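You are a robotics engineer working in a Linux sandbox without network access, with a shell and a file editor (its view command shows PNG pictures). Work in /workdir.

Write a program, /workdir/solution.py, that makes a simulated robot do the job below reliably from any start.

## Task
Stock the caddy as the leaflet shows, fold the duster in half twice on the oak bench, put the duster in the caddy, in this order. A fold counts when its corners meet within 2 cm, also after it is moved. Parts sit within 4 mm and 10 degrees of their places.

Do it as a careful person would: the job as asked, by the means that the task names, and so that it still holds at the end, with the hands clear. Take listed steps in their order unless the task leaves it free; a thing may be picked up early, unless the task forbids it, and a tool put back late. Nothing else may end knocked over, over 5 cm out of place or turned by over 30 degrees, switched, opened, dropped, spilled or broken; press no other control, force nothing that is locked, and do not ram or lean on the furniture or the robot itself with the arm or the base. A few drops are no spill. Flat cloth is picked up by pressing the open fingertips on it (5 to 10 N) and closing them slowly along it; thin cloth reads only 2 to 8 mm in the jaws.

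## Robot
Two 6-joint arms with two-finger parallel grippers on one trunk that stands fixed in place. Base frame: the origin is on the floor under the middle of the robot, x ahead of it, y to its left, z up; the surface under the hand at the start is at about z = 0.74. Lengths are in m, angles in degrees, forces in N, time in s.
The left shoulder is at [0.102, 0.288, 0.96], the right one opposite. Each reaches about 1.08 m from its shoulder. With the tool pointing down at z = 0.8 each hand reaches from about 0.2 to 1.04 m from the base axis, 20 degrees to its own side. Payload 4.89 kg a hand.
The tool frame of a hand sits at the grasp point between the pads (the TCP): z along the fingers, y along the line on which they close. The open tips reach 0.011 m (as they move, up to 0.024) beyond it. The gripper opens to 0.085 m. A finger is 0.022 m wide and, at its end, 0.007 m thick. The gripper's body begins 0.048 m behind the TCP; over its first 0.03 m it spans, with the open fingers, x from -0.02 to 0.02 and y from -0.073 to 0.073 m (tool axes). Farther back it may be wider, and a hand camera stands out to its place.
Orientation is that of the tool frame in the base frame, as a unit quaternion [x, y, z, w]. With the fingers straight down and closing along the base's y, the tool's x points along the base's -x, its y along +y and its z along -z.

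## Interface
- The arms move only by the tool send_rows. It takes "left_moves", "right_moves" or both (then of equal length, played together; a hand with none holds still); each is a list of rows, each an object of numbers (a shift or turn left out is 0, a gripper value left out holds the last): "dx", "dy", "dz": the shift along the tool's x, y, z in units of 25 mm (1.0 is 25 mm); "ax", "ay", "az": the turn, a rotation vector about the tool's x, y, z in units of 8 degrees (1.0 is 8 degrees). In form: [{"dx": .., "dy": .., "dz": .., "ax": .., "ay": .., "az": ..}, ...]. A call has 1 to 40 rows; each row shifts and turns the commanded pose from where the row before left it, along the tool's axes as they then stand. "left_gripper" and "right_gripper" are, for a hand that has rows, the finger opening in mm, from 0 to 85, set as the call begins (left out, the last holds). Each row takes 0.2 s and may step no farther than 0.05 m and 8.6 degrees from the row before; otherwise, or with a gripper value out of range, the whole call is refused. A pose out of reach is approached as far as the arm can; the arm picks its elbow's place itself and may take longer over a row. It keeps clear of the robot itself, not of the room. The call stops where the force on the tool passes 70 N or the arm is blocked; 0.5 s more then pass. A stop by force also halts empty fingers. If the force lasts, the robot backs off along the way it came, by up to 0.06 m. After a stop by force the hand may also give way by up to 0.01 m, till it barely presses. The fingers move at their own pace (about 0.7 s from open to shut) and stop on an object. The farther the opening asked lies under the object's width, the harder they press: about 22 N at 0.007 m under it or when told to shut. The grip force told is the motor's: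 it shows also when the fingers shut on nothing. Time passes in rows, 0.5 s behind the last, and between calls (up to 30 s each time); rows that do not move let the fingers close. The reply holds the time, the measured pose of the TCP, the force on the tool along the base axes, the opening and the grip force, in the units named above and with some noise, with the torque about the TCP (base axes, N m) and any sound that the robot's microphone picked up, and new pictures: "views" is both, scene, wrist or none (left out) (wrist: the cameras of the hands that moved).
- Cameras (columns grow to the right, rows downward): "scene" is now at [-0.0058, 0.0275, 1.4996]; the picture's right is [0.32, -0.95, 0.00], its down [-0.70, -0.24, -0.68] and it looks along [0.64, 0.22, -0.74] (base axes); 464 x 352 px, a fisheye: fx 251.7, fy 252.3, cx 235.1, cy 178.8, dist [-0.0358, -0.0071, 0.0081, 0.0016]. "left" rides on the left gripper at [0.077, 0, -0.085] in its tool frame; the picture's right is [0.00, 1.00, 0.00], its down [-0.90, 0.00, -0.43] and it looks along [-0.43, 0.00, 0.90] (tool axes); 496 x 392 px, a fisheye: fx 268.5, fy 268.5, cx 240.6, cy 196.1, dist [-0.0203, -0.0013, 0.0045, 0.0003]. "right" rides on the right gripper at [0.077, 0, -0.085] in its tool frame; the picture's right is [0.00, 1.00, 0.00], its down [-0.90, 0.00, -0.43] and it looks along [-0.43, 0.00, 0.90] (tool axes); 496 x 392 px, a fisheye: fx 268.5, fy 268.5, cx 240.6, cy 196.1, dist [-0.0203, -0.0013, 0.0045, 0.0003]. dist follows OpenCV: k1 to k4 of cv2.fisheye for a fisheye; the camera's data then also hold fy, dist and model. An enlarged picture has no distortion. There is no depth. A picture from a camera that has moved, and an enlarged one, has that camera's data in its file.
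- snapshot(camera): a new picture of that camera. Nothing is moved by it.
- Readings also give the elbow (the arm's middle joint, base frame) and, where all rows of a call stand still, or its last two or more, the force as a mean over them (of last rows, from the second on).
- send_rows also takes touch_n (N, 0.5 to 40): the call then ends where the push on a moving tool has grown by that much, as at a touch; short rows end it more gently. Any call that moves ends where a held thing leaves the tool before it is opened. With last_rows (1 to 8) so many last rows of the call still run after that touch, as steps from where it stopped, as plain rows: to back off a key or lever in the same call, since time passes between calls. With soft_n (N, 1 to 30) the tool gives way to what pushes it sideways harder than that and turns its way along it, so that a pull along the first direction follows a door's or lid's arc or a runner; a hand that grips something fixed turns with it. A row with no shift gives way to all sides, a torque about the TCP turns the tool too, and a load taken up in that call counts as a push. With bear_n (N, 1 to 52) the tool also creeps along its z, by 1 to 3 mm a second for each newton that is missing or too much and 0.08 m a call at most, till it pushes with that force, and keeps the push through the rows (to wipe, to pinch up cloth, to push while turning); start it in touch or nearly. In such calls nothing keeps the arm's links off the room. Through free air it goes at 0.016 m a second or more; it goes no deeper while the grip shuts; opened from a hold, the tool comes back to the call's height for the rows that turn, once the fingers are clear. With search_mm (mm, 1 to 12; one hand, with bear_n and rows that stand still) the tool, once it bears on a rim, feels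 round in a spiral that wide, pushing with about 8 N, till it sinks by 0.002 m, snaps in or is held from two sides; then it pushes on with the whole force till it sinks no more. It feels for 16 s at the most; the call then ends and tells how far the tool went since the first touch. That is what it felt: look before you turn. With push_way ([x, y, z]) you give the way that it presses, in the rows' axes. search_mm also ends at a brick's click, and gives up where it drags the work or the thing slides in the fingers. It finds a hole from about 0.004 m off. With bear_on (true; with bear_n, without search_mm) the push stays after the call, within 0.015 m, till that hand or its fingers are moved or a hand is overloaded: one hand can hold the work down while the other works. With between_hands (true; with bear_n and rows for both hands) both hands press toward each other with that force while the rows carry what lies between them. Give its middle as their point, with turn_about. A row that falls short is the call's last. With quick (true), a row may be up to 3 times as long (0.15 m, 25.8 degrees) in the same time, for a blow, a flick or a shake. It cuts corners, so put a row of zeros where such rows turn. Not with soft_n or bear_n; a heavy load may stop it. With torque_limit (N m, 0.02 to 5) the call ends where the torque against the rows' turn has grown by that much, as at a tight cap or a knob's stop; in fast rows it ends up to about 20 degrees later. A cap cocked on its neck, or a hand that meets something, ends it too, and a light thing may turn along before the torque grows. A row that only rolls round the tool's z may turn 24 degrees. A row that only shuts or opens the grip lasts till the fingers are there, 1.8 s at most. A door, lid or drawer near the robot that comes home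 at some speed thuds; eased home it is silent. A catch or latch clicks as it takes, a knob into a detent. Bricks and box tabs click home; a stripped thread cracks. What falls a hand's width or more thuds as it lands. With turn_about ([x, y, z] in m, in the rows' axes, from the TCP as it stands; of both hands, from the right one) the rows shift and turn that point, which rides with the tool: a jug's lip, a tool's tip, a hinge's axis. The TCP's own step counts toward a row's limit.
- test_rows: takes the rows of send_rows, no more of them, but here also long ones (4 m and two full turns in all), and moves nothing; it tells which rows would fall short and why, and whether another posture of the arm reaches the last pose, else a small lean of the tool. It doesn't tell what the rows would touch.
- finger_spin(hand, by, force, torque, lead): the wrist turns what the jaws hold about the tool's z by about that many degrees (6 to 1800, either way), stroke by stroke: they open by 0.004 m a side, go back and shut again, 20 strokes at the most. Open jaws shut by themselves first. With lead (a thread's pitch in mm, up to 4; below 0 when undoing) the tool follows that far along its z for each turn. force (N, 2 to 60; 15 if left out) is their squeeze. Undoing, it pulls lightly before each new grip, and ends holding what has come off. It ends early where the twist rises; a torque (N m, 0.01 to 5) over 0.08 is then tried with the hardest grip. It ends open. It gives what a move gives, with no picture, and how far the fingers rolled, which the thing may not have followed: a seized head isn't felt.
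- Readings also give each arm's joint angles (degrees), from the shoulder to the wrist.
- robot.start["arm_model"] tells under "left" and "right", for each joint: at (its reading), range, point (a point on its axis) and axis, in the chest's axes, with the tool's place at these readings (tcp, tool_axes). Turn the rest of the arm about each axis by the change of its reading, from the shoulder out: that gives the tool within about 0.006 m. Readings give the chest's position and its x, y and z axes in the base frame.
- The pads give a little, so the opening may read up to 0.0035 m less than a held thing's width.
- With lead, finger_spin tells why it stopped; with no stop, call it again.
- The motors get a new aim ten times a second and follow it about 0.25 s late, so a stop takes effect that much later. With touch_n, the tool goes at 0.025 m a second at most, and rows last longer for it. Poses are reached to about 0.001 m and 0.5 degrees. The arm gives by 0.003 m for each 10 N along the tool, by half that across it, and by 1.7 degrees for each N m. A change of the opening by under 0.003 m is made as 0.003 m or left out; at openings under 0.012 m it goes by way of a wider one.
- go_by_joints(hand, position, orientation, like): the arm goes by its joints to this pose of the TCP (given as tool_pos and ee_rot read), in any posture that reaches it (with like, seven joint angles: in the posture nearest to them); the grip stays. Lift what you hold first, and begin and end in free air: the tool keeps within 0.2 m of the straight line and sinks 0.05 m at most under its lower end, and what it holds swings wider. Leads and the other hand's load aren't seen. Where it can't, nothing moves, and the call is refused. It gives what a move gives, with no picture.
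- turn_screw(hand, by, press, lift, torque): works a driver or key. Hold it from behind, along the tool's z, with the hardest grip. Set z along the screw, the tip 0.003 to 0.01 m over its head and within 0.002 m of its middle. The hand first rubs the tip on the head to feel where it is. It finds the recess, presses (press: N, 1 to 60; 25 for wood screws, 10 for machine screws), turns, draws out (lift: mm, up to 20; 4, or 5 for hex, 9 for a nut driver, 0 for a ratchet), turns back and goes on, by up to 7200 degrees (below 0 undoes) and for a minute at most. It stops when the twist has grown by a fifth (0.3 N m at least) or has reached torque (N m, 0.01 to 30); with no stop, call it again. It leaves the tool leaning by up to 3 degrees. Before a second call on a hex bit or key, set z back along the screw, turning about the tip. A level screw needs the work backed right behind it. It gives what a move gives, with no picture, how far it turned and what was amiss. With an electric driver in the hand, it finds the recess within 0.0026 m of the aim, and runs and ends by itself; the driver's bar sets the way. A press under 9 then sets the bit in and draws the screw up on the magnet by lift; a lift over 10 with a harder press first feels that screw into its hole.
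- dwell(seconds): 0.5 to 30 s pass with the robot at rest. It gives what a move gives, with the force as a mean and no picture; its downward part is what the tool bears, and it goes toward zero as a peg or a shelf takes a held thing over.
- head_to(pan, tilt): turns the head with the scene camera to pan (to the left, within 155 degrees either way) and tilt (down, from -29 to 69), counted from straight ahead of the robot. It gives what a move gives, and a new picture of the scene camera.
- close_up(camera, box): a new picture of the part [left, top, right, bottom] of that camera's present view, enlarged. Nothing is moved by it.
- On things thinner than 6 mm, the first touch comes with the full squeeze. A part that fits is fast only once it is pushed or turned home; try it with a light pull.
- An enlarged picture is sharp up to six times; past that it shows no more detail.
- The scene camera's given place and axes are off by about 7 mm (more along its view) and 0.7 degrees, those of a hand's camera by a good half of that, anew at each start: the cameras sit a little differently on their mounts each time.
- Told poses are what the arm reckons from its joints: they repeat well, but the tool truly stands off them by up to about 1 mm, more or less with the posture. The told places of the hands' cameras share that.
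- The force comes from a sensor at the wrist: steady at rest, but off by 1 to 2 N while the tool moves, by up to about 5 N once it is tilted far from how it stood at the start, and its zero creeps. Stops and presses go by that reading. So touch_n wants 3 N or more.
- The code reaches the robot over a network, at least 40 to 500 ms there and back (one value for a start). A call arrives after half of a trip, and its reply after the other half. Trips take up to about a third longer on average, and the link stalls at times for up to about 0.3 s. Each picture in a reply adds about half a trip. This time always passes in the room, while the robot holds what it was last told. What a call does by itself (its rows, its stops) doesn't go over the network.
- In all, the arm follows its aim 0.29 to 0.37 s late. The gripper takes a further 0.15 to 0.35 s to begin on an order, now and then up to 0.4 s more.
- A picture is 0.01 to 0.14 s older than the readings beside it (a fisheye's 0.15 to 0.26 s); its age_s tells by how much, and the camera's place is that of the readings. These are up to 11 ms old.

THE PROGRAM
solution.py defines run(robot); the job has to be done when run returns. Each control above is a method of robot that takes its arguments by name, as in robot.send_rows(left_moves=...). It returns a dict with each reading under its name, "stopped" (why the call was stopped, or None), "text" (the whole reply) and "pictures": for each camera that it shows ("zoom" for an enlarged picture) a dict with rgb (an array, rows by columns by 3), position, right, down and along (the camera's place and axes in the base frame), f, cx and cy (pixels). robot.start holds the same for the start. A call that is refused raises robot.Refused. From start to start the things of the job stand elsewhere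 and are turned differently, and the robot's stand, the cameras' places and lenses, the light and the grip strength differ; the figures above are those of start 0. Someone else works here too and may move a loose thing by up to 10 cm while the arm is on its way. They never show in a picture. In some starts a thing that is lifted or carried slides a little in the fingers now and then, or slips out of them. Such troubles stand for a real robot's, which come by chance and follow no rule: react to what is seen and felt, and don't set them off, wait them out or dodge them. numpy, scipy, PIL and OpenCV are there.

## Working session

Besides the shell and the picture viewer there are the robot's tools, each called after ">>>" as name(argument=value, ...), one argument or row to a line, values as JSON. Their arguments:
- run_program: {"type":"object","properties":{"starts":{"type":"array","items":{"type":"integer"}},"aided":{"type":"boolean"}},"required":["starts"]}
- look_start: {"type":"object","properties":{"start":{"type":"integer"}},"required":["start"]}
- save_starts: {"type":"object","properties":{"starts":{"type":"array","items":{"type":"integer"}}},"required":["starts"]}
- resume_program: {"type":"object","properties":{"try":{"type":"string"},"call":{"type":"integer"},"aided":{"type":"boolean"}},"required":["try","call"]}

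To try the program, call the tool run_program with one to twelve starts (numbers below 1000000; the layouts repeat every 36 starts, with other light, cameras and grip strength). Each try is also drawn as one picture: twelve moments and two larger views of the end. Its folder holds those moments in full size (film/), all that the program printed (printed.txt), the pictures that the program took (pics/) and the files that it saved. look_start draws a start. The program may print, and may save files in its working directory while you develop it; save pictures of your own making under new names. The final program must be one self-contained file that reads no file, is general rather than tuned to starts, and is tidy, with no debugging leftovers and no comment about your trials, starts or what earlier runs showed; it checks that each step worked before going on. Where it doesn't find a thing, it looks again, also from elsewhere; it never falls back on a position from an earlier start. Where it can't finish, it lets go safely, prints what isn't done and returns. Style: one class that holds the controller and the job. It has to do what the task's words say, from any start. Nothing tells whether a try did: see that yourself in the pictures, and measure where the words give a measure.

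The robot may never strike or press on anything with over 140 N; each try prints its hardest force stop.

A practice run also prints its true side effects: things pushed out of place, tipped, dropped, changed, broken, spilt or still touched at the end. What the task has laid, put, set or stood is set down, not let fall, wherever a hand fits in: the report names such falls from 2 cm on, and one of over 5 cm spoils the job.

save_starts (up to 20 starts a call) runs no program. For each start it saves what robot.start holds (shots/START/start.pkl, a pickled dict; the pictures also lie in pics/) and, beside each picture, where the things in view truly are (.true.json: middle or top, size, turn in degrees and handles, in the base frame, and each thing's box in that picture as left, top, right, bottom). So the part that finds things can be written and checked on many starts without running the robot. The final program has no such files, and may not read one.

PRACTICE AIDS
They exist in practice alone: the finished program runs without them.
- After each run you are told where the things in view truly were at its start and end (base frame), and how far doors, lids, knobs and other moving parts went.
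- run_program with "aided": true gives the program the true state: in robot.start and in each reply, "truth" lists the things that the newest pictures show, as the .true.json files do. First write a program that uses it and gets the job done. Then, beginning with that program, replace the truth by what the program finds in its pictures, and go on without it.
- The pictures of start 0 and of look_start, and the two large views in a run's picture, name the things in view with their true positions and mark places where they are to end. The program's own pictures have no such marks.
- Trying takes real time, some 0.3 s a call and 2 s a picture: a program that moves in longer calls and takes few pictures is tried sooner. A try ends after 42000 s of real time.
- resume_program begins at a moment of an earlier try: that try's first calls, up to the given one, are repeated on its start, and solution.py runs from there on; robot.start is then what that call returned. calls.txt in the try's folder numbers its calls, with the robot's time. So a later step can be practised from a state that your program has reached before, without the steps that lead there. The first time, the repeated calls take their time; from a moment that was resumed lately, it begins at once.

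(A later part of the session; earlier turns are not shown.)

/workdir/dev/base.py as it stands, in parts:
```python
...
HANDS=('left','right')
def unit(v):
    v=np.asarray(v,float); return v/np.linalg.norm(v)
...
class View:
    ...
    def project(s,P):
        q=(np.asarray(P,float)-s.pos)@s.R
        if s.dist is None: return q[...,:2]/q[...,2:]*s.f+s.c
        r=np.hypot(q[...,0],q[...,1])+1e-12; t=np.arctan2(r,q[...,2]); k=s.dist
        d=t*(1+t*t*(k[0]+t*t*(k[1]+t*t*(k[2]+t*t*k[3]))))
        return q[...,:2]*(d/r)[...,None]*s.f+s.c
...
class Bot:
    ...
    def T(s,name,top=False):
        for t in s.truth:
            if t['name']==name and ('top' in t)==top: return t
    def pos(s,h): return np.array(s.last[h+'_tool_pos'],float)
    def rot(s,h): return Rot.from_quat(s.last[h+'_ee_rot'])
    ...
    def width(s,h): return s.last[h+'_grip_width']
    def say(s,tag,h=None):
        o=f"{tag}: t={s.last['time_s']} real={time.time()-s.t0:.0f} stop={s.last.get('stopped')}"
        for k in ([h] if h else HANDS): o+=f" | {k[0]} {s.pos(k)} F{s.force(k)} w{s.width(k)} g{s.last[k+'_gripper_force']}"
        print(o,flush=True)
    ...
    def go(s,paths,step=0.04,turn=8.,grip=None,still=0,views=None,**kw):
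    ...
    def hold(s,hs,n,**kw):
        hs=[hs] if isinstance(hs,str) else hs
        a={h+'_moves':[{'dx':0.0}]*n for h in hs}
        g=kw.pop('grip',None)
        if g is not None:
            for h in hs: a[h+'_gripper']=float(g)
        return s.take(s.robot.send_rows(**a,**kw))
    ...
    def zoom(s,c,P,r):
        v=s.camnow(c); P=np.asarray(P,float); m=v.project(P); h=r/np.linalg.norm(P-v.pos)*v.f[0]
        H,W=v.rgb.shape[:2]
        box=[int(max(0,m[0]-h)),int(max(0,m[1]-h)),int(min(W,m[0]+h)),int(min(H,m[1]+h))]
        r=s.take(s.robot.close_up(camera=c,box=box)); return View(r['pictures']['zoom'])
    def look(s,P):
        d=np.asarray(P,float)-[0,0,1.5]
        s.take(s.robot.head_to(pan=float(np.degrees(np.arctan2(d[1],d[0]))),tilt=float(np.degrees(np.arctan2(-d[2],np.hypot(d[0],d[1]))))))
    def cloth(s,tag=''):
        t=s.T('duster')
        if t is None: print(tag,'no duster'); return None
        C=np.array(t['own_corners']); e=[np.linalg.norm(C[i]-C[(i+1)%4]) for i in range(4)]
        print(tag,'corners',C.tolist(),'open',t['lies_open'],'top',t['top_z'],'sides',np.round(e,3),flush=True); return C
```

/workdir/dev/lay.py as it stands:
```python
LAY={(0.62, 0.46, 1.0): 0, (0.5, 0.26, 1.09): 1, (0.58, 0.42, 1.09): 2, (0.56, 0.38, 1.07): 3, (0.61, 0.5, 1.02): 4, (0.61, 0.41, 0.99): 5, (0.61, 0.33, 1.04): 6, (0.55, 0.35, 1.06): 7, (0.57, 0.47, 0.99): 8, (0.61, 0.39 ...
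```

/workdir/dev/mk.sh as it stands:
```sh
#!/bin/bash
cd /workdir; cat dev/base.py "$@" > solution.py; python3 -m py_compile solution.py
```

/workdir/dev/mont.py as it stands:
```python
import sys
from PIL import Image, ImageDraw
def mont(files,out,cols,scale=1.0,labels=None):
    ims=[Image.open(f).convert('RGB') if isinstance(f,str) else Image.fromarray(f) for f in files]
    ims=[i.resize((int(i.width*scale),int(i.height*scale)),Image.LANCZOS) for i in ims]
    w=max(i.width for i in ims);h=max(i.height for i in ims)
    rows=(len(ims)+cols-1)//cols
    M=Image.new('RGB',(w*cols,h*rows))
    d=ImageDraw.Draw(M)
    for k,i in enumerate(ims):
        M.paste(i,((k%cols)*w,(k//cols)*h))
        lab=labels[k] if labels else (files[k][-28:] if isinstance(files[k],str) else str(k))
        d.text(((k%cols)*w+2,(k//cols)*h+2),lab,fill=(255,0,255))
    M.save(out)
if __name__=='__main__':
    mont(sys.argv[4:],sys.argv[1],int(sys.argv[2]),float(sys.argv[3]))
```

```bash
cd /workdir; N=$(ls -d runs/* | tail -1 | cut -c6-8); cat runs/${N}_*/log.txt | grep RES | sort | cut -c5-;  python3 dev/mont.py /tmp/m1.png 8 0.42 runs/${N}_*/pics/*zoom.png
```

```text
a12o30f 0 6 z0 0.741 zt 0.7653 w 0.002 rel [  0   0 -24] err [-7 -1 14]
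a12o30f 1 7 z0 0.741 zt 0.7654 w 0.0023 rel [ -1   0 -24] err [-4 -3 17]
a12o30f 7 1 z0 0.741 zt 0.7656 w 0.002 rel [ -1   0 -25] err [-2  2 15]
a12o30s 0 1 z0 0.741 zt 0.7654 w 0.002 rel [  0   3 -25] err [-2 -1  0]
a12o30s 1 2 z0 0.745 zt 0.7656 w 0.0016 rel [  0  -2 -20] err [-1 -3 11]
a12o30s 2 3 z0 0.741 zt 0.7692 w 0.0029 rel [  6  16 -66] err [23  1  0]
a12o30s 3 4 z0 0.76 zt 0.7642 w 0.0008 rel [  0   8 -12] err [  1 -46  14]
a12o30s 5 6 z0 0.741 zt 0.7657 w 0.0016 rel [  0   1 -25] err [-2 -2 16]
d12o40f 0 0 z0 0.741 zt 0.7653 w 0.0009 rel [ -9  -7 -34] err [-1 -8  0]
d12o40f 1 1 z0 0.742 zt 0.7655 w 0.0023 rel [-10   0 -14] err [-14   3   4]
d12o40f 2 2 z0 0.744 zt 0.7664 w 0.0029 rel [-12 -11 -66] err [  7 -17   0]
d12o40f 3 3 z0 0.743 zt 0.7662 w 0.0016 rel [-21  -1 -13] err [-10 -40  19]
d12o40f 5 5 z0 0.741 zt 0.7655 w 0.0 rel [-12  -1 -59] err [-14  -2   0]
d12o40f 7 7 z0 0.741 zt 0.7654 w 0.0024 rel [ -9   1 -24] err [-5  5  0]
d12o40s 0 7 z0 0.755 zt 0.7669 w 0.0024 rel [ -9   0 -14] err [-23  -7   1]
d12o40s 5 0 z0 0.741 zt 0.7654 w 0.0 rel [-17   0 -58] err [-1  1  0]
d12o40s 7 2 z0 0.756 zt 0.7662 w 0.002 rel [-19   0 -18] err [-13  -1   2]
d18o20f 0 2 z0 0.741 zt 0.7653 w 0.0 rel [-28  -3 -65] err [-13  -4   0]
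d18o20f 1 3 z0 0.752 zt 0.7655 w 0.0 rel [-26   4 -59] err [-10   6   1]
d18o20f 2 4 z0 0.741 zt 0.767 w 0.0004 rel [-20  -2 -60] err [19  6  0]
d18o20f 3 5 z0 0.755 zt 0.7655 w 0.0 rel [-13 -10 -66] err [  4 -53   0]
d18o20f 5 7 z0 0.757 zt 0.7667 w 0.0008 rel [-21  -3 -66] err [-6 -7  0]
d18o26s 3 0 z0 0.741 zt 0.7665 w 0.0024 rel [ -5 -14 -66] err [ 16 -24   0]
d18o26s 5 2 z0 0.741 zt 0.7655 w 0.0 rel [-22   1 -66] err [-12   6   0]
d18o26s 7 4 z0 0.743 zt 0.7656 w 0.0024 rel [ -9   0 -24] err [-15  -5   0]
d18o30f12 2 0 z0 0.741 zt 0.7661 w 0.0025 rel [ -5  -1 -62] err [ 20 -10   1]
d18o30f12 3 1 z0 0.741 zt 0.7676 w 0.0019 rel [ -7 -18 -40] err [ 32 -43   3]
d18o30f12 5 3 z0 0.741 zt 0.7656 w 0.0 rel [-19   0 -64] err [-14   5   0]
d18o30f12 7 5 z0 0.741 zt 0.7655 w 0.0 rel [-33   4 -55] err [-29   0   0]
d18o30f4 0 5 z0 0.741 zt 0.7654 w 0.0 rel [-21  -2 -61] err [-19  -2   0]
d18o30f4 1 6 z0 0.741 zt 0.7657 w 0.0004 rel [-22   3 -68] err [-27   6   0]
d18o30f4 2 7 z0 0.741 zt 0.7665 w 0.0022 rel [-19   9 -66] err [ 9 15  0]
d18o30f4 7 0 z0 0.741 zt 0.7658 w 0.0024 rel [-31   0 -31] err [-19  -5   0]
d25o30f 0 4 z0 0.741 zt 0.7653 w 0.0 rel [-31  -1 -66] err [-16  -1   0]
d25o30f 1 5 z0 0.741 zt 0.7656 w 0.0 rel [-38   8 -65] err [-24   7   0]
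d25o30f 2 6 z0 0.741 zt 0.7667 w 0.0022 rel [-22   9 -66] err [16 13  0]
d25o30f 3 7 z0 0.741 zt 0.7655 w 0.0 rel [-24 -13 -66] err [ 15 -55   0]
d25o30s 1 0 z0 0.742 zt 0.7656 w 0.0016 rel [-21  11 -37] err [-5  6  1]
d25o30s 2 1 z0 0.742 zt 0.7664 w 0.0032 rel [-13  -7 -54] err [ 6 -5  3]
d25o30s 3 2 z0 0.744 zt 0.7654 w 0.0 rel [-29 -13 -67] err [ 35 -51   2]
d25o30s 5 4 z0 0.741 zt 0.7656 w 0.0 rel [-25   0 -67] err [-13   0   0]
d25o30s 7 6 z0 0.741 zt 0.7659 w 0.0024 rel [-22   5 -29] err [-11  -1   0]
e15o30f 5 1 z0 0.741 zt 0.7656 w 0.0 rel [-21   0 -58] err [-8  0  0]
e15o30f 7 3 z0 0.743 zt 0.7658 w 0.0024 rel [ -8  -7 -18] err [-11   6   2]
e15o30s 0 3 z0 0.741 zt 0.7656 w 0.0024 rel [ -5  -5 -25] err [-10  -3   0]
e15o30s 1 4 z0 0.742 zt 0.7657 w 0.0029 rel [-12 -11 -25] err [-11   0   0]
e15o30s 2 5 z0 0.741 zt 0.7676 w 0.0025 rel [ -9  -2 -66] err [14 10  0]
e15o30s 3 6 z0 0.741 zt 0.7655 w 0.0 rel [ -2 -10 -66] err [  7 -50   0]
```

View /tmp/m1.png

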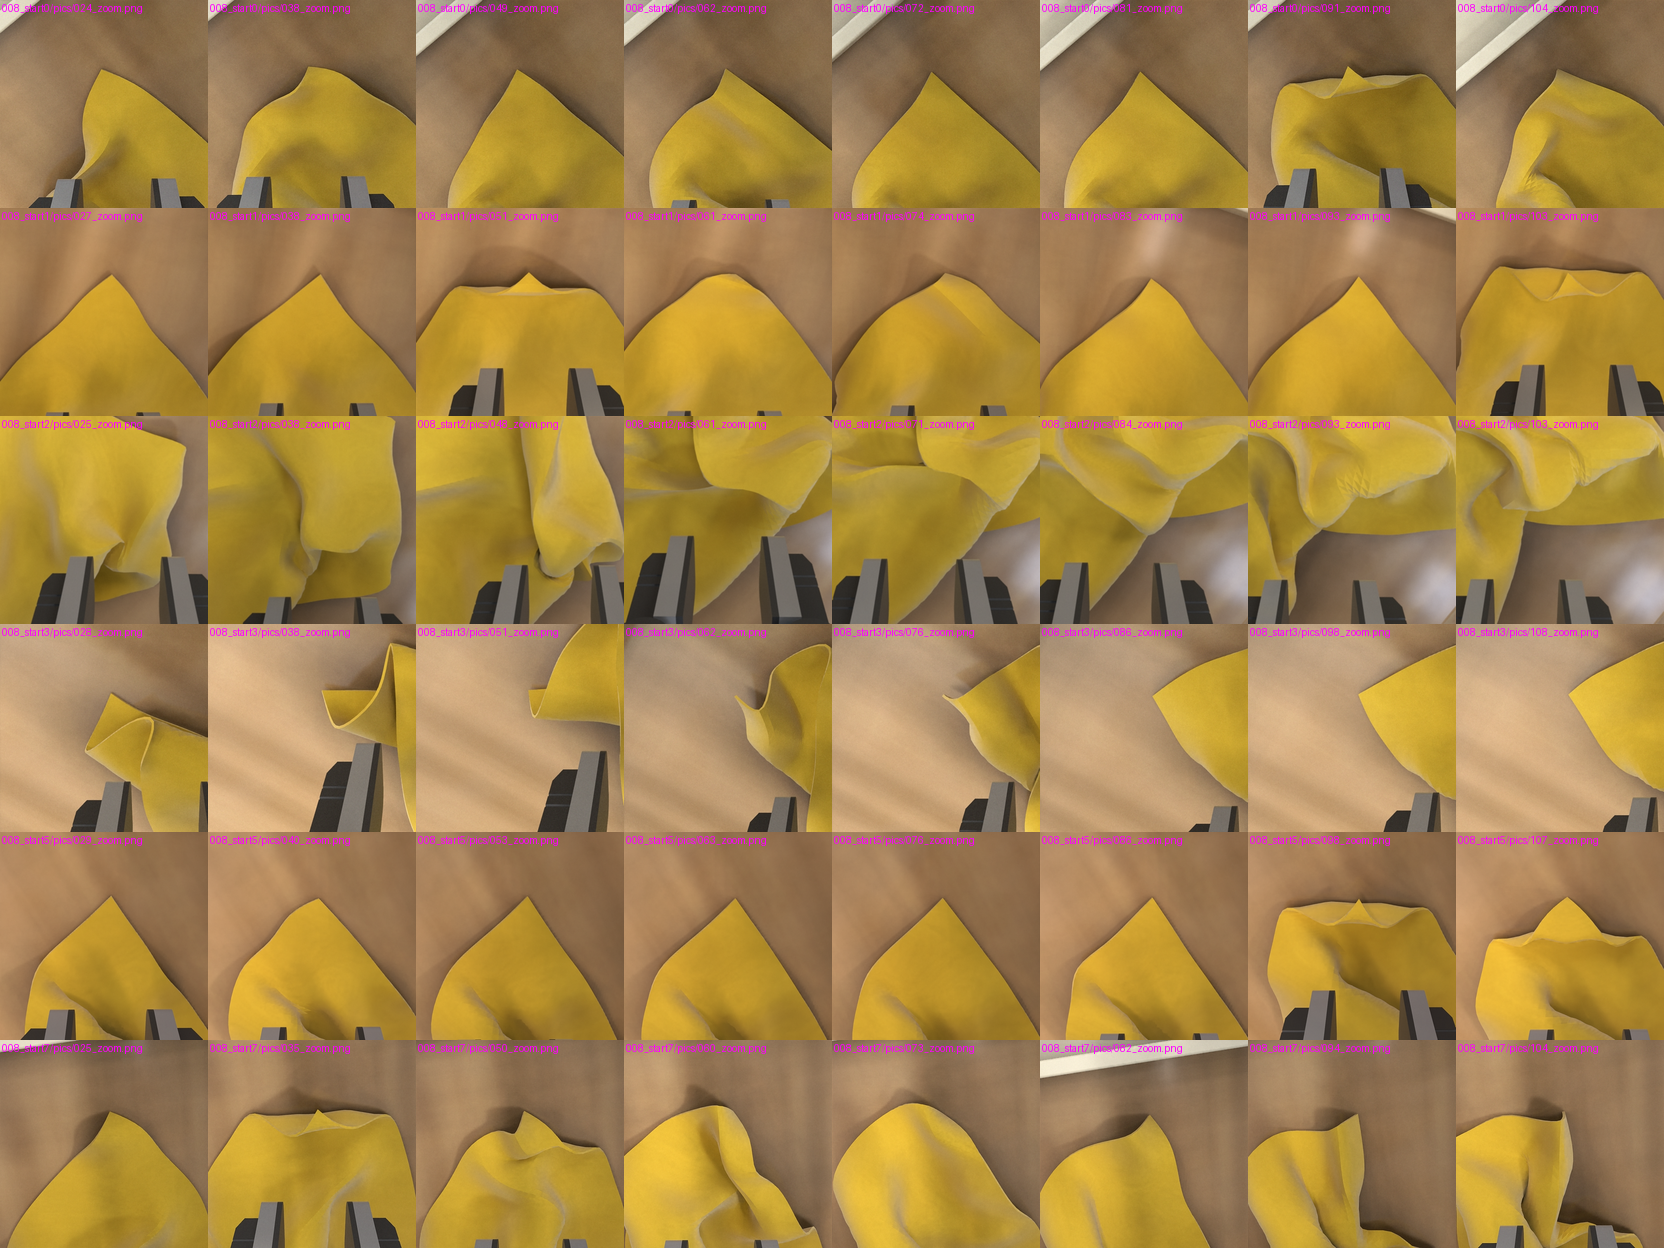

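```bash
cd /workdir
cat > dev/c2.py <<'E'
import builtins
_log=open('log.txt','w')
def print(*a,**k): builtins.print(*a,file=_log,flush=True)
def layout(robot):
    p=np.array(robot.start['left_tool_pos']); return LAY[min(LAY,key=lambda k:np.linalg.norm(p-k))]
ZT=0.74; R0=Rot.from_quat([0,1,0,0]); MID={'left':-20,'right':20}
def ortho(v,c,half=0.3,res=0.001,z=0.741):
    n=int(2*half/res); k=(np.arange(n)-n/2+0.5)*res
    P=np.stack(np.broadcast_arrays((c[0]-k)[:,None],(c[1]-k)[None,:],z),-1)
    px=v.project(P).astype(np.float32)
    return cv2.remap(v.rgb,px[...,0],px[...,1],cv2.INTER_CUBIC),P
def yellow(rgb):
    L=np.log(cv2.GaussianBlur(rgb.astype(np.float32),(0,0),1)+8)
    return (L[...,1]-L[...,2]>0.56)&(L[...,0]-L[...,1]<0.4)&(L[...,0]-L[...,1]>0.03)
def outline(img,P):
    m=cv2.morphologyEx(yellow(img).astype(np.uint8),cv2.MORPH_CLOSE,np.ones((3,3)))
    c=max(cv2.findContours(m,cv2.RETR_EXTERNAL,cv2.CHAIN_APPROX_NONE)[0],key=cv2.contourArea)[:,0]
    return P[c[:,1],c[:,0],:2],cv2.contourArea(c)*1e-6
def yawof(u): return np.degrees(np.arctan2(u[1],u[0]))
def dirof(a): return np.array([np.cos(np.radians(a)),np.sin(np.radians(a))])
def wrap(a,mid=0,span=360): return (a-mid+span/2)%span-span/2+mid
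def P3(p,z): return np.array([p[0],p[1],z])
def pose(p,yaw,tilt=(0,0)): return np.array([*p,yaw,*tilt],float)
def rot_of(q): return Rot.from_rotvec(np.radians([-q[5],q[4],0]))*Rot.from_euler('z',q[3],degrees=True)*R0
class Cl(Bot):
    k=0
    def setup(s):
        s.B=np.array(s.T('caddy')['centre'])+[0.13,0.305,-0.015]; s.W=s.B+[-0.15,0.02,0]
    def q(s,h):
        R=s.rot(h); up=-R.apply([0,0,1]); a=np.degrees(np.arccos(np.clip(up[2],-1,1))); t=up[:2]/(np.hypot(*up[:2])+1e-9)*a
        x=(Rot.from_rotvec(np.radians([-t[1],t[0],0])).inv()*R).apply([-1,0,0]); j=s.last[h+'_joint angles']
        return pose(s.pos(h),wrap(yawof(x),(j[6]-j[0])*(1 if h=='left' else -1)),t)
    def dense(s,paths,step,turn):
        cur={h:s.q(h) for h in paths}; out={h:[] for h in paths}
        for i in range(len(next(iter(paths.values())))):
            d={h:np.asarray(paths[h][i])-cur[h] for h in paths}
            n=max(1,int(np.ceil(max(max(np.linalg.norm(v[:3])/step,(abs(v[3])+np.hypot(*v[4:]))/turn) for v in d.values())-1e-6)))
            for h in paths:
                out[h]+=[(lambda q:(q[:3],rot_of(q)))(cur[h]+d[h]*(k+1)/n) for k in range(n)]; cur[h]=cur[h]+d[h]
        return out
    def fly(s,paths,step=0.045,turn=8.,**kw):
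        r=s.go(s.dense(paths,step,turn),step=1,turn=30,**kw)
        if r['stopped']: print('STOP',r['stopped'])
        for h in paths:
            e=np.linalg.norm(s.pos(h)-paths[h][-1][:3])
            if e>0.008: print('SHORT',h,round(e,3),r['text'][:300].replace('\n',' '))
        return r
    def up(s,h,dz): return s.q(h)+[0,0,dz,0,0,0]
    def park(s,h): return pose(s.W+[-0.02,0.33 if h=='left' else -0.33,0.27],0)
    def top(s,h,tag,c=None,z=1.03):
        c=s.W if c is None else c
        s.fly({h:[pose(P3(c,z)+[0.03,0,0],0,(15,0))]},views='wrist',grip=85)
        img,P=ortho(s.full[h],s.W); C=s.cloth(tag); out,a=outline(img,P); print('  area',round(a,4))
        im=img.copy()
        for i,p in enumerate(C if C is not None else []):
            cv2.circle(im,(int(300-(p[1]-s.W[1])*1000),int(300-(p[0]-s.W[0])*1000)),5,(255,0,0),1)
        s.k+=1; Image.fromarray(im[50:550,30:570]).save(f'o{s.k:02d}_{tag}.png')
        return out,C
    def press(s,g,w,steps=(0,),f=7):
        """g: hand -> pose (z ignored)"""
        def at(q,z): q=q.copy(); q[2]=z; return q
        dz=np.interp(w,[0,45,65,85],[0,0.001,0.005,0.013])
        s.fly({h:[at(s.q(h),max(s.pos(h)[2],0.84)),at(q,0.84),at(q,0.775-dz)] for h,q in g.items()},grip=w)
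        s.fly({h:[at(q,0.7645-dz)] for h,q in g.items()},step=0.004,bear_n=f,still=1)
        for x in steps: s.hold(list(g),3,grip=x,bear_n=f)
        print('pinched',{h:(s.width(h),s.pos(h)[2]) for h in g})
    def nip(s,h,p,u,final,bite=0.027,gap=0.008):
        """pose for closing along u; final = direction of the inner finger later on"""
        turn=wrap(final-yawof(u)); yaw=wrap(yawof(u)+90+turn/2,MID[h],180)-turn/2
        return pose(P3(p[:2]+u*(bite-gap)/2,0),yaw),yaw+turn
    def inward(s,out,c,r=0.035):
        o=out[np.argmin(np.hypot(*(out-c[:2]).T))]; return unit(out[np.hypot(*(out-o).T)<r].mean(0)-o)
    def err(s,tag):
        C=s.cloth(tag); D=np.linalg.norm(C[:,None]-C,axis=2)
        print('ERR',tag,np.round(np.sort(D[np.triu_indices(4,1)])*1000),'z',np.round((C[:,2]-0.74)*1000)); return C
    def sweep(s,dirs,w=30,d=0.04):
        s.hold(list(dirs),2,grip=w)
        s.fly({h:[s.q(h)+[*(u*d),0,0,0,0],s.q(h)+[*(u*(d+0.01)),0.06,0,0,0]] for h,u in dirs.items()},step=0.015)
    def pair(s,c,D,yl,yr,a=0):
        v=P3(dirof(90+a)*D/2,0); return {'left':pose(s.W+c+v,yl),'right':pose(s.W+c-v,yr)}
    def both(s,L,**kw): return s.fly({h:[q[h] for q in L] for h in HANDS},**kw)
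    def hang(s,D,yl,yr,H,x=-0.14):
        ql,qr=s.q('left'),s.q('right'); m=(ql+qr)[:3]/2-s.W; a=wrap(yawof(ql-qr)-90); d=np.linalg.norm((ql-qr)[:2]); L=[]
        for t,z in ((0,0.12),(1/3,0.2),(2/3,H-0.04),(1,H)):
            L.append(s.pair(P3(m*(1-t)+t*np.array([x,0,0]),z),min(D,d)*(1-t)+D*t,ql[3]*(1-t)+yl*t,qr[3]*(1-t)+yr*t,a*(1-t)))
        s.both(L,still=2,views='scene'); s.say('hang'); s.cloth('hang'); s.zoom('scene',s.W+[x,0,H-0.15],0.25)
    def flatten(s,L=0.31):
        W=s.W
        C=s.cloth('start'); m=np.array(s.T('duster')['centre']); c=C[1]; u=unit((m-c)[:2])
        s.fly({'right':[s.park('right')]})
        q,yl=s.nip('left',c,u,-110); s.press({'left':q},35)
        s.fly({'left':[s.up('left',0.1),pose(W+[-0.07,-0.11,0.47],yl),pose(W+[-0.06,-0.09,0.39],yl),pose(W+[0.05,0.2,0.13],yl)]})
        out,C=s.top('right','kite',W+[0,-0.1,0])
        c=C[3]; k=np.argmin(np.hypot(*(out-c[:2]).T)); o=np.roll(out,-k,0); cand=[]
        for side in (o,o[::-1]):
            d=np.hypot(*(side-side[0]).T); j=np.argmax(d>0.085); j0=np.argmax(d>0.06); j1=np.argmax(d>0.11)
            t=unit(side[j1]-side[j0]); n=np.array([-t[1],t[0]]); n*=np.sign(n@(out.mean(0)-side[j]))
            e=unit(side[j1]-side[0]); cand.append((np.abs((side[:j1]-side[0])@[-e[1],e[0]]).max(),side[j],n))
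        _,p,u=min(cand,key=lambda x:x[0]); print('edge',[round(x[0],4) for x in cand],p,u)
        chord=yawof(s.pos('left')[:2]-p)
        q,yr=s.nip('right',p,u,yawof(u)+wrap(90-chord)); s.press({'right':q},35)
        yl=s.q('left')[3]+wrap(90-chord); D=0.325
        s.hang(D,yl,yr,0.31,-0.10)
        s.both([s.pair([-0.09,0,0.24],D,yl,yr),s.pair([0.135,0,0.035],D,yl,yr)],step=0.04)
        s.hold('right',2,grip=30); s.fly({'right':[s.up('right',0.1)],'left':[s.q('left')+[-0.015,-0.015,0.01,0,0,0]]})
        out,C=s.top('right','tent',W+[0,-0.08,0])
        i=min((0,2),key=lambda i:C[i,0]-C[i,1]); u=s.inward(out,C[i])
        q,yr=s.nip('right',C[i],u,yawof(u)+wrap(180-yawof(u),150)); s.press({'right':q},35)
        return u
E
cat > dev/e6.py <<'E'
def run(robot):
    s=Cl(robot); s.setup(); W=s.W; n=layout(robot); s.look(W+[0,0,0.05]); L=0.31
    u=s.flatten()
    # the sheet turns so that the edge runs along y; the inner finger ends on the robot's side or opposite
    yr=s.q('right')[3]; yl=s.q('left')[3]
    e=yawof(s.pos('left')-s.pos('right')); ur=yawof(u)+wrap(90-e); print('ur',ur)
    turn=wrap(90-e)+wrap((0 if abs(wrap(ur))<90 else 180)-ur); yr+=turn; fr=wrap(yawof(u)+turn); print('fr',fr,'yr',yr,'yl',yl)
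    D=0.27; best=None
    for y in (-90,90):
        s.hang(D,y,yr,0.36)
        C=s.cloth('hang'); sc=np.linalg.norm(C[np.argsort(C[:,2])[0]]-C[np.argsort(C[:,2])[1]]); print('HANG',y,sc)
        if best is None or sc>best[0]: best=(sc,y)
        if sc>0.28: break
        s.hang=lambda D,y,yr,H: (s.both([s.pair([-0.14,0,H],D,y,yr)],still=2,views='scene'),s.zoom('scene',s.W+[-0.14,0,H-0.15],0.25))
    yl=best[1]
    s.both([s.pair([-0.14,0,0.36],D,yl,yr),s.pair([-0.135,0,0.29],D,yl,yr),s.pair([0.02,0,0.14],D,yl+20,yr-20),s.pair([0.145,0,0.03],D,yl+45,yr-45)],step=0.04,views='scene')
    C=s.cloth('laid'); s.zoom('scene',W,0.25)
    if n%2==0:
        nearc=C[np.argsort(C[:,0])[:2]]; tl,tr=nearc[np.argsort(-nearc[:,1])]
        pl,pr=s.pos('left'),s.pos('right')
        el,er=P3(tl[:2]+[0.017,-0.017],0.769),P3(tr[:2]+[0.017,0.017],0.769)
        s.both([{'left':pose(pl*(1-t)+el*t+[0,0,z],yl+45-90*t),'right':pose(pr*(1-t)+er*t+[0,0,z],yr-45+90*t)} for t,z in ((0.25,0.07),(0.5,0.105),(0.75,0.07),(0.93,0.02),(1,0))],step=0.025,views='scene')
        s.err('held1')
        s.sweep({'left':dirof(135),'right':dirof(-135)})
    else:
        s.fly({h:[s.up(h,-0.002)] for h in HANDS})
        s.sweep({'left':dirof(45),'right':dirof(-45)},d=0.035)
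        s.fly({'left':[s.park('left')]})
        out,C=s.top('right','flat'); o=np.argsort(-C[:,1]); ml,mr=C[o[:2]].mean(0),C[o[2:]].mean(0); a=yawof(ml-mr)-90; v=unit(ml-mr)
        s.press({'left':pose(ml-v*0.016,-90+a),'right':pose(mr+v*0.016,90+a)},60,steps=(45,30,15,0))
        D=np.linalg.norm(ml-mr)-0.034
        s.hang(D,-90,90,0.2,-0.1)
        s.both([s.pair([-0.095,0,0.155],D,-90,90),s.pair([0.06,0,0.03],D,-90,90)],step=0.02)
        s.hold(HANDS,2,grip=20); s.fly({h:[s.up(h,0.07)] for h in HANDS},step=0.02)
    s.fly({'left':[s.park('left')]})
    out,C=s.top('right','fold1'); C=s.err('fold1')
    o=np.argsort(-C[:,1]); cl=C[o[:2]].mean(0); cr=C[o[2:]].mean(0)
    s.zoom('right',cl,0.05); s.zoom('right',cr,0.05)
    v=unit(cl-cr); a=yawof(v)-90; m=(cl+cr)/2+P3(dirof(a)*0.075,0)
    s.press({'right':pose(m,a)},70,steps=(55,40,25,0))
    s.fly({'right':[s.up('right',0.2)]},step=0.025,views='scene'); s.err('hang2'); s.zoom('scene',s.pos('right')-[0,0,0.1],0.15)
    q=s.q('right')
    s.fly({'right':[q+[0,0.005,-0.06,0,0,0],q+[0,0.15,-0.19,0,0,0]]},step=0.02)
    s.hold('right',2,grip=24); s.fly({'right':[s.up('right',0.07)]},step=0.02)
    out,C=s.top('right','fold2'); C=s.err('fold2'); s.zoom('right',C.mean(0),0.05)
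    s.say('end')
E
dev/mk.sh dev/lay.py dev/c2.py dev/e6.py
```

```text
(no output)
```

>>> run_program(
  starts=[0,5,23,26,30,31],
  aided=true,
)

```text
start 0: the program ran to its end; ended at 104 s after 46 calls; force stops 0; side effects: none; picture: runs/009_start0/film.png
truly, at the start (base frame, m): stubby brush middle [0.499, 0.344, 0.786], turned -158.0 degrees; air puffer middle [0.643, 0.434, 0.795], turned 141.0 degrees; cleaner bottle middle [0.582, 0.459, 0.785], turned 41.0 degrees; swab tube middle [0.435, 0.467, 0.783], turned -29.0 degrees; duster middle [0.638, 0.136, 0.759], its own corners [[0.581, 0.111, 0.741], [0.549, 0.187, 0.741], [0.624, 0.12, 0.776], [0.659, 0.075, 0.741]], 21% lying open; oak bench top [0.678, 0.08, 0.74], turned -90.0 degrees; caddy top [0.521, -0.225, 0.746], turned -90.0 degrees; cleaning job board middle [0.548, 0.415, 0.744], turned -90.0 degrees; caddy middle [0.548, -0.225, 0.755], turned -90.0 degrees; leaflet middle [0.846, 0.062, 0.873], turned -99.0 degrees
truly, at the end (base frame, m): stubby brush middle [0.499, 0.344, 0.786], turned -158.0 degrees; air puffer middle [0.643, 0.434, 0.795], turned 141.0 degrees; cleaner bottle middle [0.582, 0.459, 0.785], turned 41.0 degrees; swab tube middle [0.435, 0.467, 0.783], turned -29.0 degrees; duster middle [0.5, 0.279, 0.765], its own corners [[0.528, 0.279, 0.741], [0.532, 0.303, 0.806], [0.517, 0.208, 0.741], [0.491, 0.188, 0.742]], 20% lying open; oak bench top [0.678, 0.08, 0.74], turned -90.0 degrees; caddy top [0.521, -0.225, 0.746], turned -90.0 degrees; cleaning job board middle [0.548, 0.415, 0.744], turned -90.0 degrees; leaflet middle [0.846, 0.062, 0.873], turned -99.0 degrees; caddy middle [0.548, -0.225, 0.755], turned -90.0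 degrees

start 5: the program crashed; ended at 113 s after 36 calls; force stops 0; side effects: duster is still touched; picture: runs/009_start5/film.png
truly, at the start (base frame, m): stubby brush middle [0.577, 0.311, 0.786], turned -43.0 degrees; air puffer middle [0.426, 0.362, 0.795], turned 84.0 degrees; cleaner bottle middle [0.454, 0.432, 0.785], turned 13.0 degrees; swab tube middle [0.665, 0.39, 0.783], turned 20.0 degrees; duster middle [0.619, 0.037, 0.759], its own corners [[0.56, -0.011, 0.741], [0.527, 0.083, 0.741], [0.69, 0.0, 0.741], [0.666, -0.058, 0.741]], 22% lying open; oak bench top [0.678, 0.03, 0.74], turned -90.0 degrees; caddy top [0.521, -0.275, 0.746], turned -90.0 degrees; cleaning job board middle [0.548, 0.365, 0.744], turned -90.0 degrees; caddy middle [0.548, -0.275, 0.755], turned -90.0 degrees; leaflet middle [0.851, 0.035, 0.873], turned -96.0 degrees
truly, at the end (base frame, m): stubby brush middle [0.577, 0.311, 0.786], turned -43.0 degrees; air puffer middle [0.426, 0.362, 0.795], turned 84.0 degrees; cleaner bottle middle [0.454, 0.432, 0.785], turned 13.0 degrees; swab tube middle [0.665, 0.39, 0.783], turned 20.0 degrees; duster middle [0.501, 0.188, 0.748], its own corners [[0.425, 0.214, 0.741], [0.687, 0.217, 0.741], [0.429, 0.068, 0.741], [0.383, 0.227, 0.741]], 45% lying open; oak bench top [0.678, 0.03, 0.74], turned -90.0 degrees; cleaning job board middle [0.548, 0.365, 0.744], turned -90.0 degrees; leaflet middle [0.851, 0.035, 0.873], turned -96.0 degrees; caddy middle [0.548, -0.275, 0.755], turned -90.0 degrees
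Traceback (most recent call last):
  File "solution.py", line 254, in run
    s.hang(D,-90,90,0.2,-0.1)
    ~~~~~~^^^^^^^^^^^^^^^^^^^
TypeError: run.<locals>.<lambda>() takes 4 positional arguments but 5 were given

start 23: the program crashed; ended at 105 s after 36 calls; force stops 0; side effects: duster is still touched; picture: runs/009_start23/film.png
truly, at the start (base frame, m): stubby brush middle [0.675, 0.386, 0.786], turned -141.0 degrees; air puffer middle [0.568, 0.428, 0.795], turned 125.0 degrees; cleaner bottle middle [0.656, 0.435, 0.785], turned -86.0 degrees; swab tube middle [0.489, 0.286, 0.783], turned 144.0 degrees; duster middle [0.635, 0.096, 0.761], its own corners [[0.574, 0.032, 0.742], [0.548, 0.137, 0.747], [0.641, 0.07, 0.798], [0.634, 0.023, 0.741]], 20% lying open; oak bench top [0.678, 0.03, 0.74], turned -90.0 degrees; caddy top [0.521, -0.275, 0.746], turned -90.0 degrees; cleaning job board middle [0.566, 0.359, 0.744], turned -88.0 degrees; leaflet middle [0.846, 0.015, 0.873], turned -87.0 degrees; caddy middle [0.548, -0.275, 0.755], turned -90.0 degrees
truly, at the end (base frame, m): stubby brush middle [0.675, 0.386, 0.786], turned -141.0 degrees; air puffer middle [0.568, 0.428, 0.795], turned 125.0 degrees; cleaner bottle middle [0.656, 0.435, 0.785], turned -86.0 degrees; swab tube middle [0.489, 0.286, 0.783], turned 144.0 degrees; duster middle [0.518, -0.09, 0.75], its own corners [[0.564, -0.129, 0.741], [0.529, -0.062, 0.741], [0.68, -0.074, 0.755], [0.435, 0.024, 0.741]], 29% lying open; oak bench top [0.678, 0.03, 0.74], turned -90.0 degrees; caddy top [0.521, -0.275, 0.746], turned -90.0 degrees; caddy middle [0.548, -0.275, 0.755], turned -90.0 degrees; leaflet middle [0.846, 0.015, 0.873], turned -87.0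 degrees; cleaning job board middle [0.566, 0.359, 0.744], turned -88.0 degrees
Traceback (most recent call last):
  File "solution.py", line 254, in run
    s.hang(D,-90,90,0.2,-0.1)
    ~~~~~~^^^^^^^^^^^^^^^^^^^
TypeError: run.<locals>.<lambda>() takes 4 positional arguments but 5 were given

start 26: the program ran to its end; ended at 117 s after 45 calls; force stops 0; side effects: none; picture: runs/009_start26/film.png
truly, at the start (base frame, m): stubby brush middle [0.443, 0.408, 0.786], turned -9.0 degrees; air puffer middle [0.617, 0.301, 0.795], turned 4.0 degrees; cleaner bottle middle [0.547, 0.363, 0.785], turned 150.0 degrees; swab tube middle [0.456, 0.255, 0.749], turned -180.0 degrees; duster middle [0.671, 0.085, 0.76], its own corners [[0.612, 0.067, 0.741], [0.573, 0.132, 0.741], [0.669, 0.057, 0.788], [0.69, 0.01, 0.741]], 21% lying open; oak bench top [0.678, 0.03, 0.74], turned -90.0 degrees; caddy top [0.521, -0.275, 0.746], turned -90.0 degrees; cleaning job board middle [0.548, 0.365, 0.744], turned -90.0 degrees; caddy middle [0.548, -0.275, 0.755], turned -90.0 degrees; leaflet middle [0.855, 0.11, 0.873], turned -82.0 degrees
truly, at the end (base frame, m): stubby brush middle [0.443, 0.408, 0.786], turned -9.0 degrees; air puffer middle [0.617, 0.301, 0.795], turned 4.0 degrees; cleaner bottle middle [0.547, 0.363, 0.785], turned 150.0 degrees; swab tube middle [0.456, 0.255, 0.749], turned -180.0 degrees; duster middle [0.508, 0.111, 0.759], its own corners [[0.467, 0.072, 0.741], [0.47, 0.001, 0.741], [0.487, 0.065, 0.79], [0.422, 0.122, 0.747]], 21% lying open; oak bench top [0.678, 0.03, 0.74], turned -90.0 degrees; caddy top [0.521, -0.275, 0.746], turned -90.0 degrees; cleaning job board middle [0.548, 0.365, 0.744],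 turned -90.0 degrees; leaflet middle [0.855, 0.11, 0.873], turned -82.0 degrees; caddy middle [0.548, -0.275, 0.755], turned -90.0 degrees

start 30: the program ran to its end; ended at 108 s after 45 calls; force stops 0; side effects: none; picture: runs/009_start30/film.png
truly, at the start (base frame, m): stubby brush middle [0.428, 0.379, 0.786], turned -46.0 degrees; air puffer middle [0.624, 0.477, 0.795], turned 162.0 degrees; cleaner bottle middle [0.554, 0.369, 0.785], turned 150.0 degrees; swab tube middle [0.449, 0.488, 0.783], turned -84.0 degrees; duster middle [0.586, 0.073, 0.765], its own corners [[0.539, 0.035, 0.741], [0.49, 0.108, 0.743], [0.593, 0.055, 0.799], [0.655, -0.02, 0.747]], 20% lying open; oak bench top [0.678, 0.08, 0.74], turned -90.0 degrees; caddy top [0.521, -0.225, 0.746], turned -90.0 degrees; cleaning job board middle [0.548, 0.415, 0.744], turned -90.0 degrees; caddy middle [0.548, -0.225, 0.755], turned -90.0 degrees; leaflet middle [0.852, 0.146, 0.873], turned -90.0 degrees
truly, at the end (base frame, m): stubby brush middle [0.428, 0.379, 0.786], turned -46.0 degrees; air puffer middle [0.624, 0.477, 0.795], turned 162.0 degrees; cleaner bottle middle [0.554, 0.369, 0.785], turned 150.0 degrees; swab tube middle [0.449, 0.488, 0.783], turned -84.0 degrees; duster middle [0.518, 0.23, 0.756], its own corners [[0.526, 0.178, 0.768], [0.541, 0.336, 0.741], [0.507, 0.17, 0.757], [0.538, 0.107, 0.741]], 23% lying open; oak bench top [0.678, 0.08, 0.74], turned -90.0 degrees; caddy top [0.521, -0.225, 0.746], turned -90.0 degrees; cleaning job board middle [0.548, 0.415, 0.744], turned -90.0 degrees; leaflet middle [0.852, 0.146, 0.873], turned -90.0 degrees; caddy middle [0.548, -0.225, 0.755], turned -90.0 degrees

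start 31: the program crashed; ended at 116 s after 36 calls; force stops 0; side effects: duster is still touched; picture: runs/009_start31/film.png
truly, at the start (base frame, m): stubby brush middle [0.67, 0.382, 0.786], turned 106.0 degrees; air puffer middle [0.665, 0.313, 0.795], turned -156.0 degrees; cleaner bottle middle [0.556, 0.328, 0.785], turned 146.0 degrees; swab tube middle [0.502, 0.426, 0.783], turned -99.0 degrees; duster middle [0.619, 0.086, 0.759], its own corners [[0.558, 0.061, 0.741], [0.521, 0.137, 0.741], [0.638, 0.044, 0.786], [0.68, -0.006, 0.752]], 21% lying open; oak bench top [0.678, 0.03, 0.74], turned -90.0 degrees; caddy top [0.521, -0.275, 0.746], turned -90.0 degrees; caddy middle [0.548, -0.275, 0.755], turned -90.0 degrees; leaflet middle [0.819, 0.007, 0.873], turned -96.0 degrees; cleaning job board middle [0.548, 0.365, 0.744], turned -90.0 degrees
truly, at the end (base frame, m): stubby brush middle [0.67, 0.382, 0.786], turned 106.0 degrees; air puffer middle [0.665, 0.313, 0.795], turned -156.0 degrees; cleaner bottle middle [0.556, 0.328, 0.785], turned 146.0 degrees; swab tube middle [0.502, 0.426, 0.783], turned -99.0 degrees; duster middle [0.59, -0.064, 0.752], its own corners [[0.61, -0.093, 0.76], [0.583, -0.077, 0.777], [0.457, -0.042, 0.741], [0.573, -0.074, 0.742]], 19% lying open; oak bench top [0.678, 0.03, 0.74], turned -90.0 degrees; caddy top [0.521, -0.275, 0.746], turned -90.0 degrees; caddy middle [0.548, -0.275, 0.755], turned -90.0 degrees; leaflet middle [0.825, 0.005, 0.873], turned -95.0 degrees; cleaning job board middle [0.548, 0.365, 0.744], turned -90.0 degrees
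Traceback (most recent call last):
  File "solution.py", line 254, in run
    s.hang(D,-90,90,0.2,-0.1)
    ~~~~~~^^^^^^^^^^^^^^^^^^^
TypeError: run.<locals>.<lambda>() takes 4 positional arguments but 5 were given
```

```bash
cd /workdir; N=$(ls -d runs/* | tail -1 | cut -c6-8); for D in runs/${N}_*; do echo $D; grep -E "^(ERR|HANG|STOP|SHORT|pinched|fr)" $D/log.txt | cut -c1-130 | sed 's/np.float64//g' | tr '\n' ';' ; grep ^laid $D/log.txt | sed 's/.*open/open/'; done;  python3 dev/mont.py /tmp/m1.png 7 0.5 $(for D in runs/${N}_*; do Z=($(ls $D/pics/*zoom.png)); echo $D/o01* ${Z[0]} $D/o02* ${Z[1]} ${Z[2]} $D/o*fold1* $D/o*fold2*; done)
```

```text
runs/009_start0
pinched {'left': (0.0068, (0.7666))};pinched {'right': (0.0, (0.7654))};SHORT right 0.218 time_s: 39.2 left_tool_pos: [0.6486, 0.2489, 0.7849] left_ee_rot: [0.098, 0.995, 0.0, 0.001] left_wrist_force: [;SHORT right 0.222 time_s: 41.1 left_tool_pos: [0.6487, 0.2488, 0.7849] left_ee_rot: [0.098, 0.995, 0.0, 0.001] left_wrist_force: [;pinched {'right': (0.0, (0.9163))};fr 0.0 yr 72.67979198522585 yl -11.250120181395932;HANG -90 0.13694889557787612;HANG 90 0.12471567664090995;STOP stopped in row 16 (left hand): the arm was blocked (hand on the other arm); the commanded pose is now the measured one;SHORT left 0.06 time_s: 65.1 left_tool_pos: [0.4961, 0.1949, 0.8155] left_ee_rot: [0.867, 0.498, -0.011, 0.017] left_wrist_force: ;SHORT right 0.068 time_s: 65.1 left_tool_pos: [0.4961, 0.1949, 0.8155] left_ee_rot: [0.867, 0.498, -0.011, 0.017] left_wrist_force;ERR held1 [ 72.  94. 117. 120. 136. 211.] z [ 1. 52.  1.  2.];ERR fold1 [ 64.  94. 113. 117. 134. 211.] z [ 1. 49.  1.  2.];pinched {'right': (0.0053, (0.7664))};ERR hang2 [ 98. 126. 127. 140. 193. 225.] z [ 46. 225. 114.   1.];SHORT right 0.042 time_s: 98.3 left_tool_pos: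 [0.5076, 0.4296, 1.0099] left_ee_rot: [0.002, 1.0, -0.001, 0.003] left_wrist_force: ;SHORT right 0.067 time_s: 100.9 left_tool_pos: [0.5076, 0.4296, 1.0099] left_ee_rot: [0.002, 1.0, -0.001, 0.003] left_wrist_force:;ERR fold2 [ 33.  69.  72.  98. 116. 138.] z [ 1. 66.  1.  2.];open 0.47 top 0.781 sides [0.223 0.273 0.092 0.116]
runs/009_start23
pinched {'left': (0.0, (0.7668))};pinched {'right': (0.004, (0.7684))};pinched {'right': (0.0024, (0.7665))};fr 0.0 yr -90.07324519222081 yl -13.667344687534534;HANG -90 0.1275695888525161;HANG 90 0.12209013064126027;pinched {'left': (0.002, (0.767)), 'right': (0.0108, (0.7662))};open 0.35 top 0.787 sides [0.069 0.167 0.292 0.206]
runs/009_start26
pinched {'left': (0.0, (0.7668))};pinched {'right': (0.0032, (0.768))};pinched {'right': (0.0072, (0.7665))};fr -180.0 yr 90.05724163062118 yl -27.294476666288077;HANG -90 0.08750428560933456;HANG 90 0.08802272433866153;SHORT left 0.144 time_s: 74.2 left_tool_pos: [0.5014, 0.0046, 0.851] left_ee_rot: [-0.605, 0.796, -0.016, -0.013] left_wrist_force;SHORT right 0.098 time_s: 74.2 left_tool_pos: [0.5014, 0.0046, 0.851] left_ee_rot: [-0.605, 0.796, -0.016, -0.013] left_wrist_forc;ERR held1 [ 66.  70.  91.  99. 148. 160.] z [ 1.  1. 50.  1.];ERR fold1 [ 45.  66.  66.  91. 105. 148.] z [ 1.  1. 27.  1.];pinched {'right': (0.01, (0.7737))};ERR hang2 [ 61.  70.  72.  74.  89. 106.] z [163. 142. 228. 187.];ERR fold2 [ 53.  68.  71.  82.  97. 130.] z [ 1.  1. 50.  7.];open 0.32 top 0.787 sides [0.09  0.118 0.234 0.065]
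runs/009_start30
pinched {'left': (0.002, (0.7664))};pinched {'right': (0.002, (0.7664))};pinched {'right': (0.0, (0.7653))};fr 0.0 yr -89.84143220474985 yl 11.364169880547216;STOP stopped in row 3 (right hand): the held thing left the tool; the commanded pose is now the measured one;SHORT left 0.364 time_s: 52.0 left_tool_pos: [0.6495, 0.2618, 0.8484] left_ee_rot: [-0.099, 0.995, 0.003, 0.0] left_wrist_force: [;SHORT right 0.327 time_s: 52.0 left_tool_pos: [0.6495, 0.2618, 0.8484] left_ee_rot: [-0.099, 0.995, 0.003, 0.0] left_wrist_force: ;HANG -90 0.21503488089144981;HANG 90 0.1051237366154762;STOP stopped in row 14 (left hand): the arm was blocked (arm near the other arm); the commanded pose is now the measured one;SHORT left 0.091 time_s: 68.1 left_tool_pos: [0.5619, 0.1892, 0.8449] left_ee_rot: [0.813, 0.583, 0.0, 0.0] left_wrist_force: [-0.;SHORT right 0.116 time_s: 68.1 left_tool_pos: [0.5619, 0.1892, 0.8449] left_ee_rot: [0.813, 0.583, 0.0, 0.0] left_wrist_force: [-0;ERR held1 [ 37.  74.  82.  98. 111. 150.] z [ 5. 71.  4.  1.];ERR fold1 [ 36.  37.  46.  74. 106. 110.] z [ 5. 29.  4.  1.];pinched {'right': (0.002, (0.7676))};ERR hang2 [ 80.  97. 104. 108. 132. 199.] z [105. 170.  73.   1.];ERR fold2 [ 23.  72.  77. 161. 170. 229.] z [28.  1. 17.  1.];open 0.31 top 0.783 sides [0.265 0.159 0.037 0.074]
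runs/009_start31
pinched {'left': (0.0, (0.7662))};pinched {'right': (0.0049, (0.7693))};pinched {'right': (0.0027, (0.7689))};fr -180.0 yr 90.0729882690826 yl -28.822530065514133;HANG -90 0.19481529714065068;HANG 90 0.19214838016491323;SHORT left 0.099 time_s: 88.5 left_tool_pos: [0.5221, 0.0112, 0.8566] left_ee_rot: [0.201, 0.979, -0.013, 0.002] left_wrist_force:;SHORT right 0.088 time_s: 88.5 left_tool_pos: [0.5221, 0.0112, 0.8566] left_ee_rot: [0.201, 0.979, -0.013, 0.002] left_wrist_force;SHORT left 0.012 time_s: 95.1 left_tool_pos: [0.5201, -0.0283, 0.7559] left_ee_rot: [0.216, 0.975, -0.041, 0.02] left_wrist_force:;SHORT right 0.011 time_s: 95.1 left_tool_pos: [0.5201, -0.0283, 0.7559] left_ee_rot: [0.216, 0.975, -0.041, 0.02] left_wrist_force;pinched {'left': (0.0046, (0.7667)), 'right': (0.0068, (0.7708))};open 0.24 top 0.789 sides [0.034 0.149 0.135 0.045]
runs/009_start5
pinched {'left': (0.002, (0.7656))};pinched {'right': (0.002, (0.7666))};pinched {'right': (0.0, (0.7663))};fr -180.0 yr 90.04253548238616 yl 22.372658595054325;HANG -90 0.12913945950018535;HANG 90 0.12408061895396885;pinched {'left': (0.0035, (0.7664)), 'right': (0.0059, (0.7663))};open 0.49 top 0.778 sides [0.248 0.273 0.195 0.053]Traceback (most recent call last):
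  File "/workdir/dev/mont.py", line 16, in <module>
    mont(sys.argv[4:],sys.argv[1],int(sys.argv[2]),float(sys.argv[3]))
    ~~~~^^^^^^^^^^^^^^^^^^^^^^^^^^^^^^^^^^^^^^^^^^^^^^^^^^^^^^^^^^^^^^
  File "/workdir/dev/mont.py", line 4, in mont
    ims=[Image.open(f).convert('RGB') if isinstance(f,str) else Image.fromarray(f) for f in files]
         ~~~~~~~~~~^^^
    fp = builtins.open(filename, "rb")
FileNotFoundError: [Errno 2] No such file or directory: 'runs/009_start23/o*fold1*'
```

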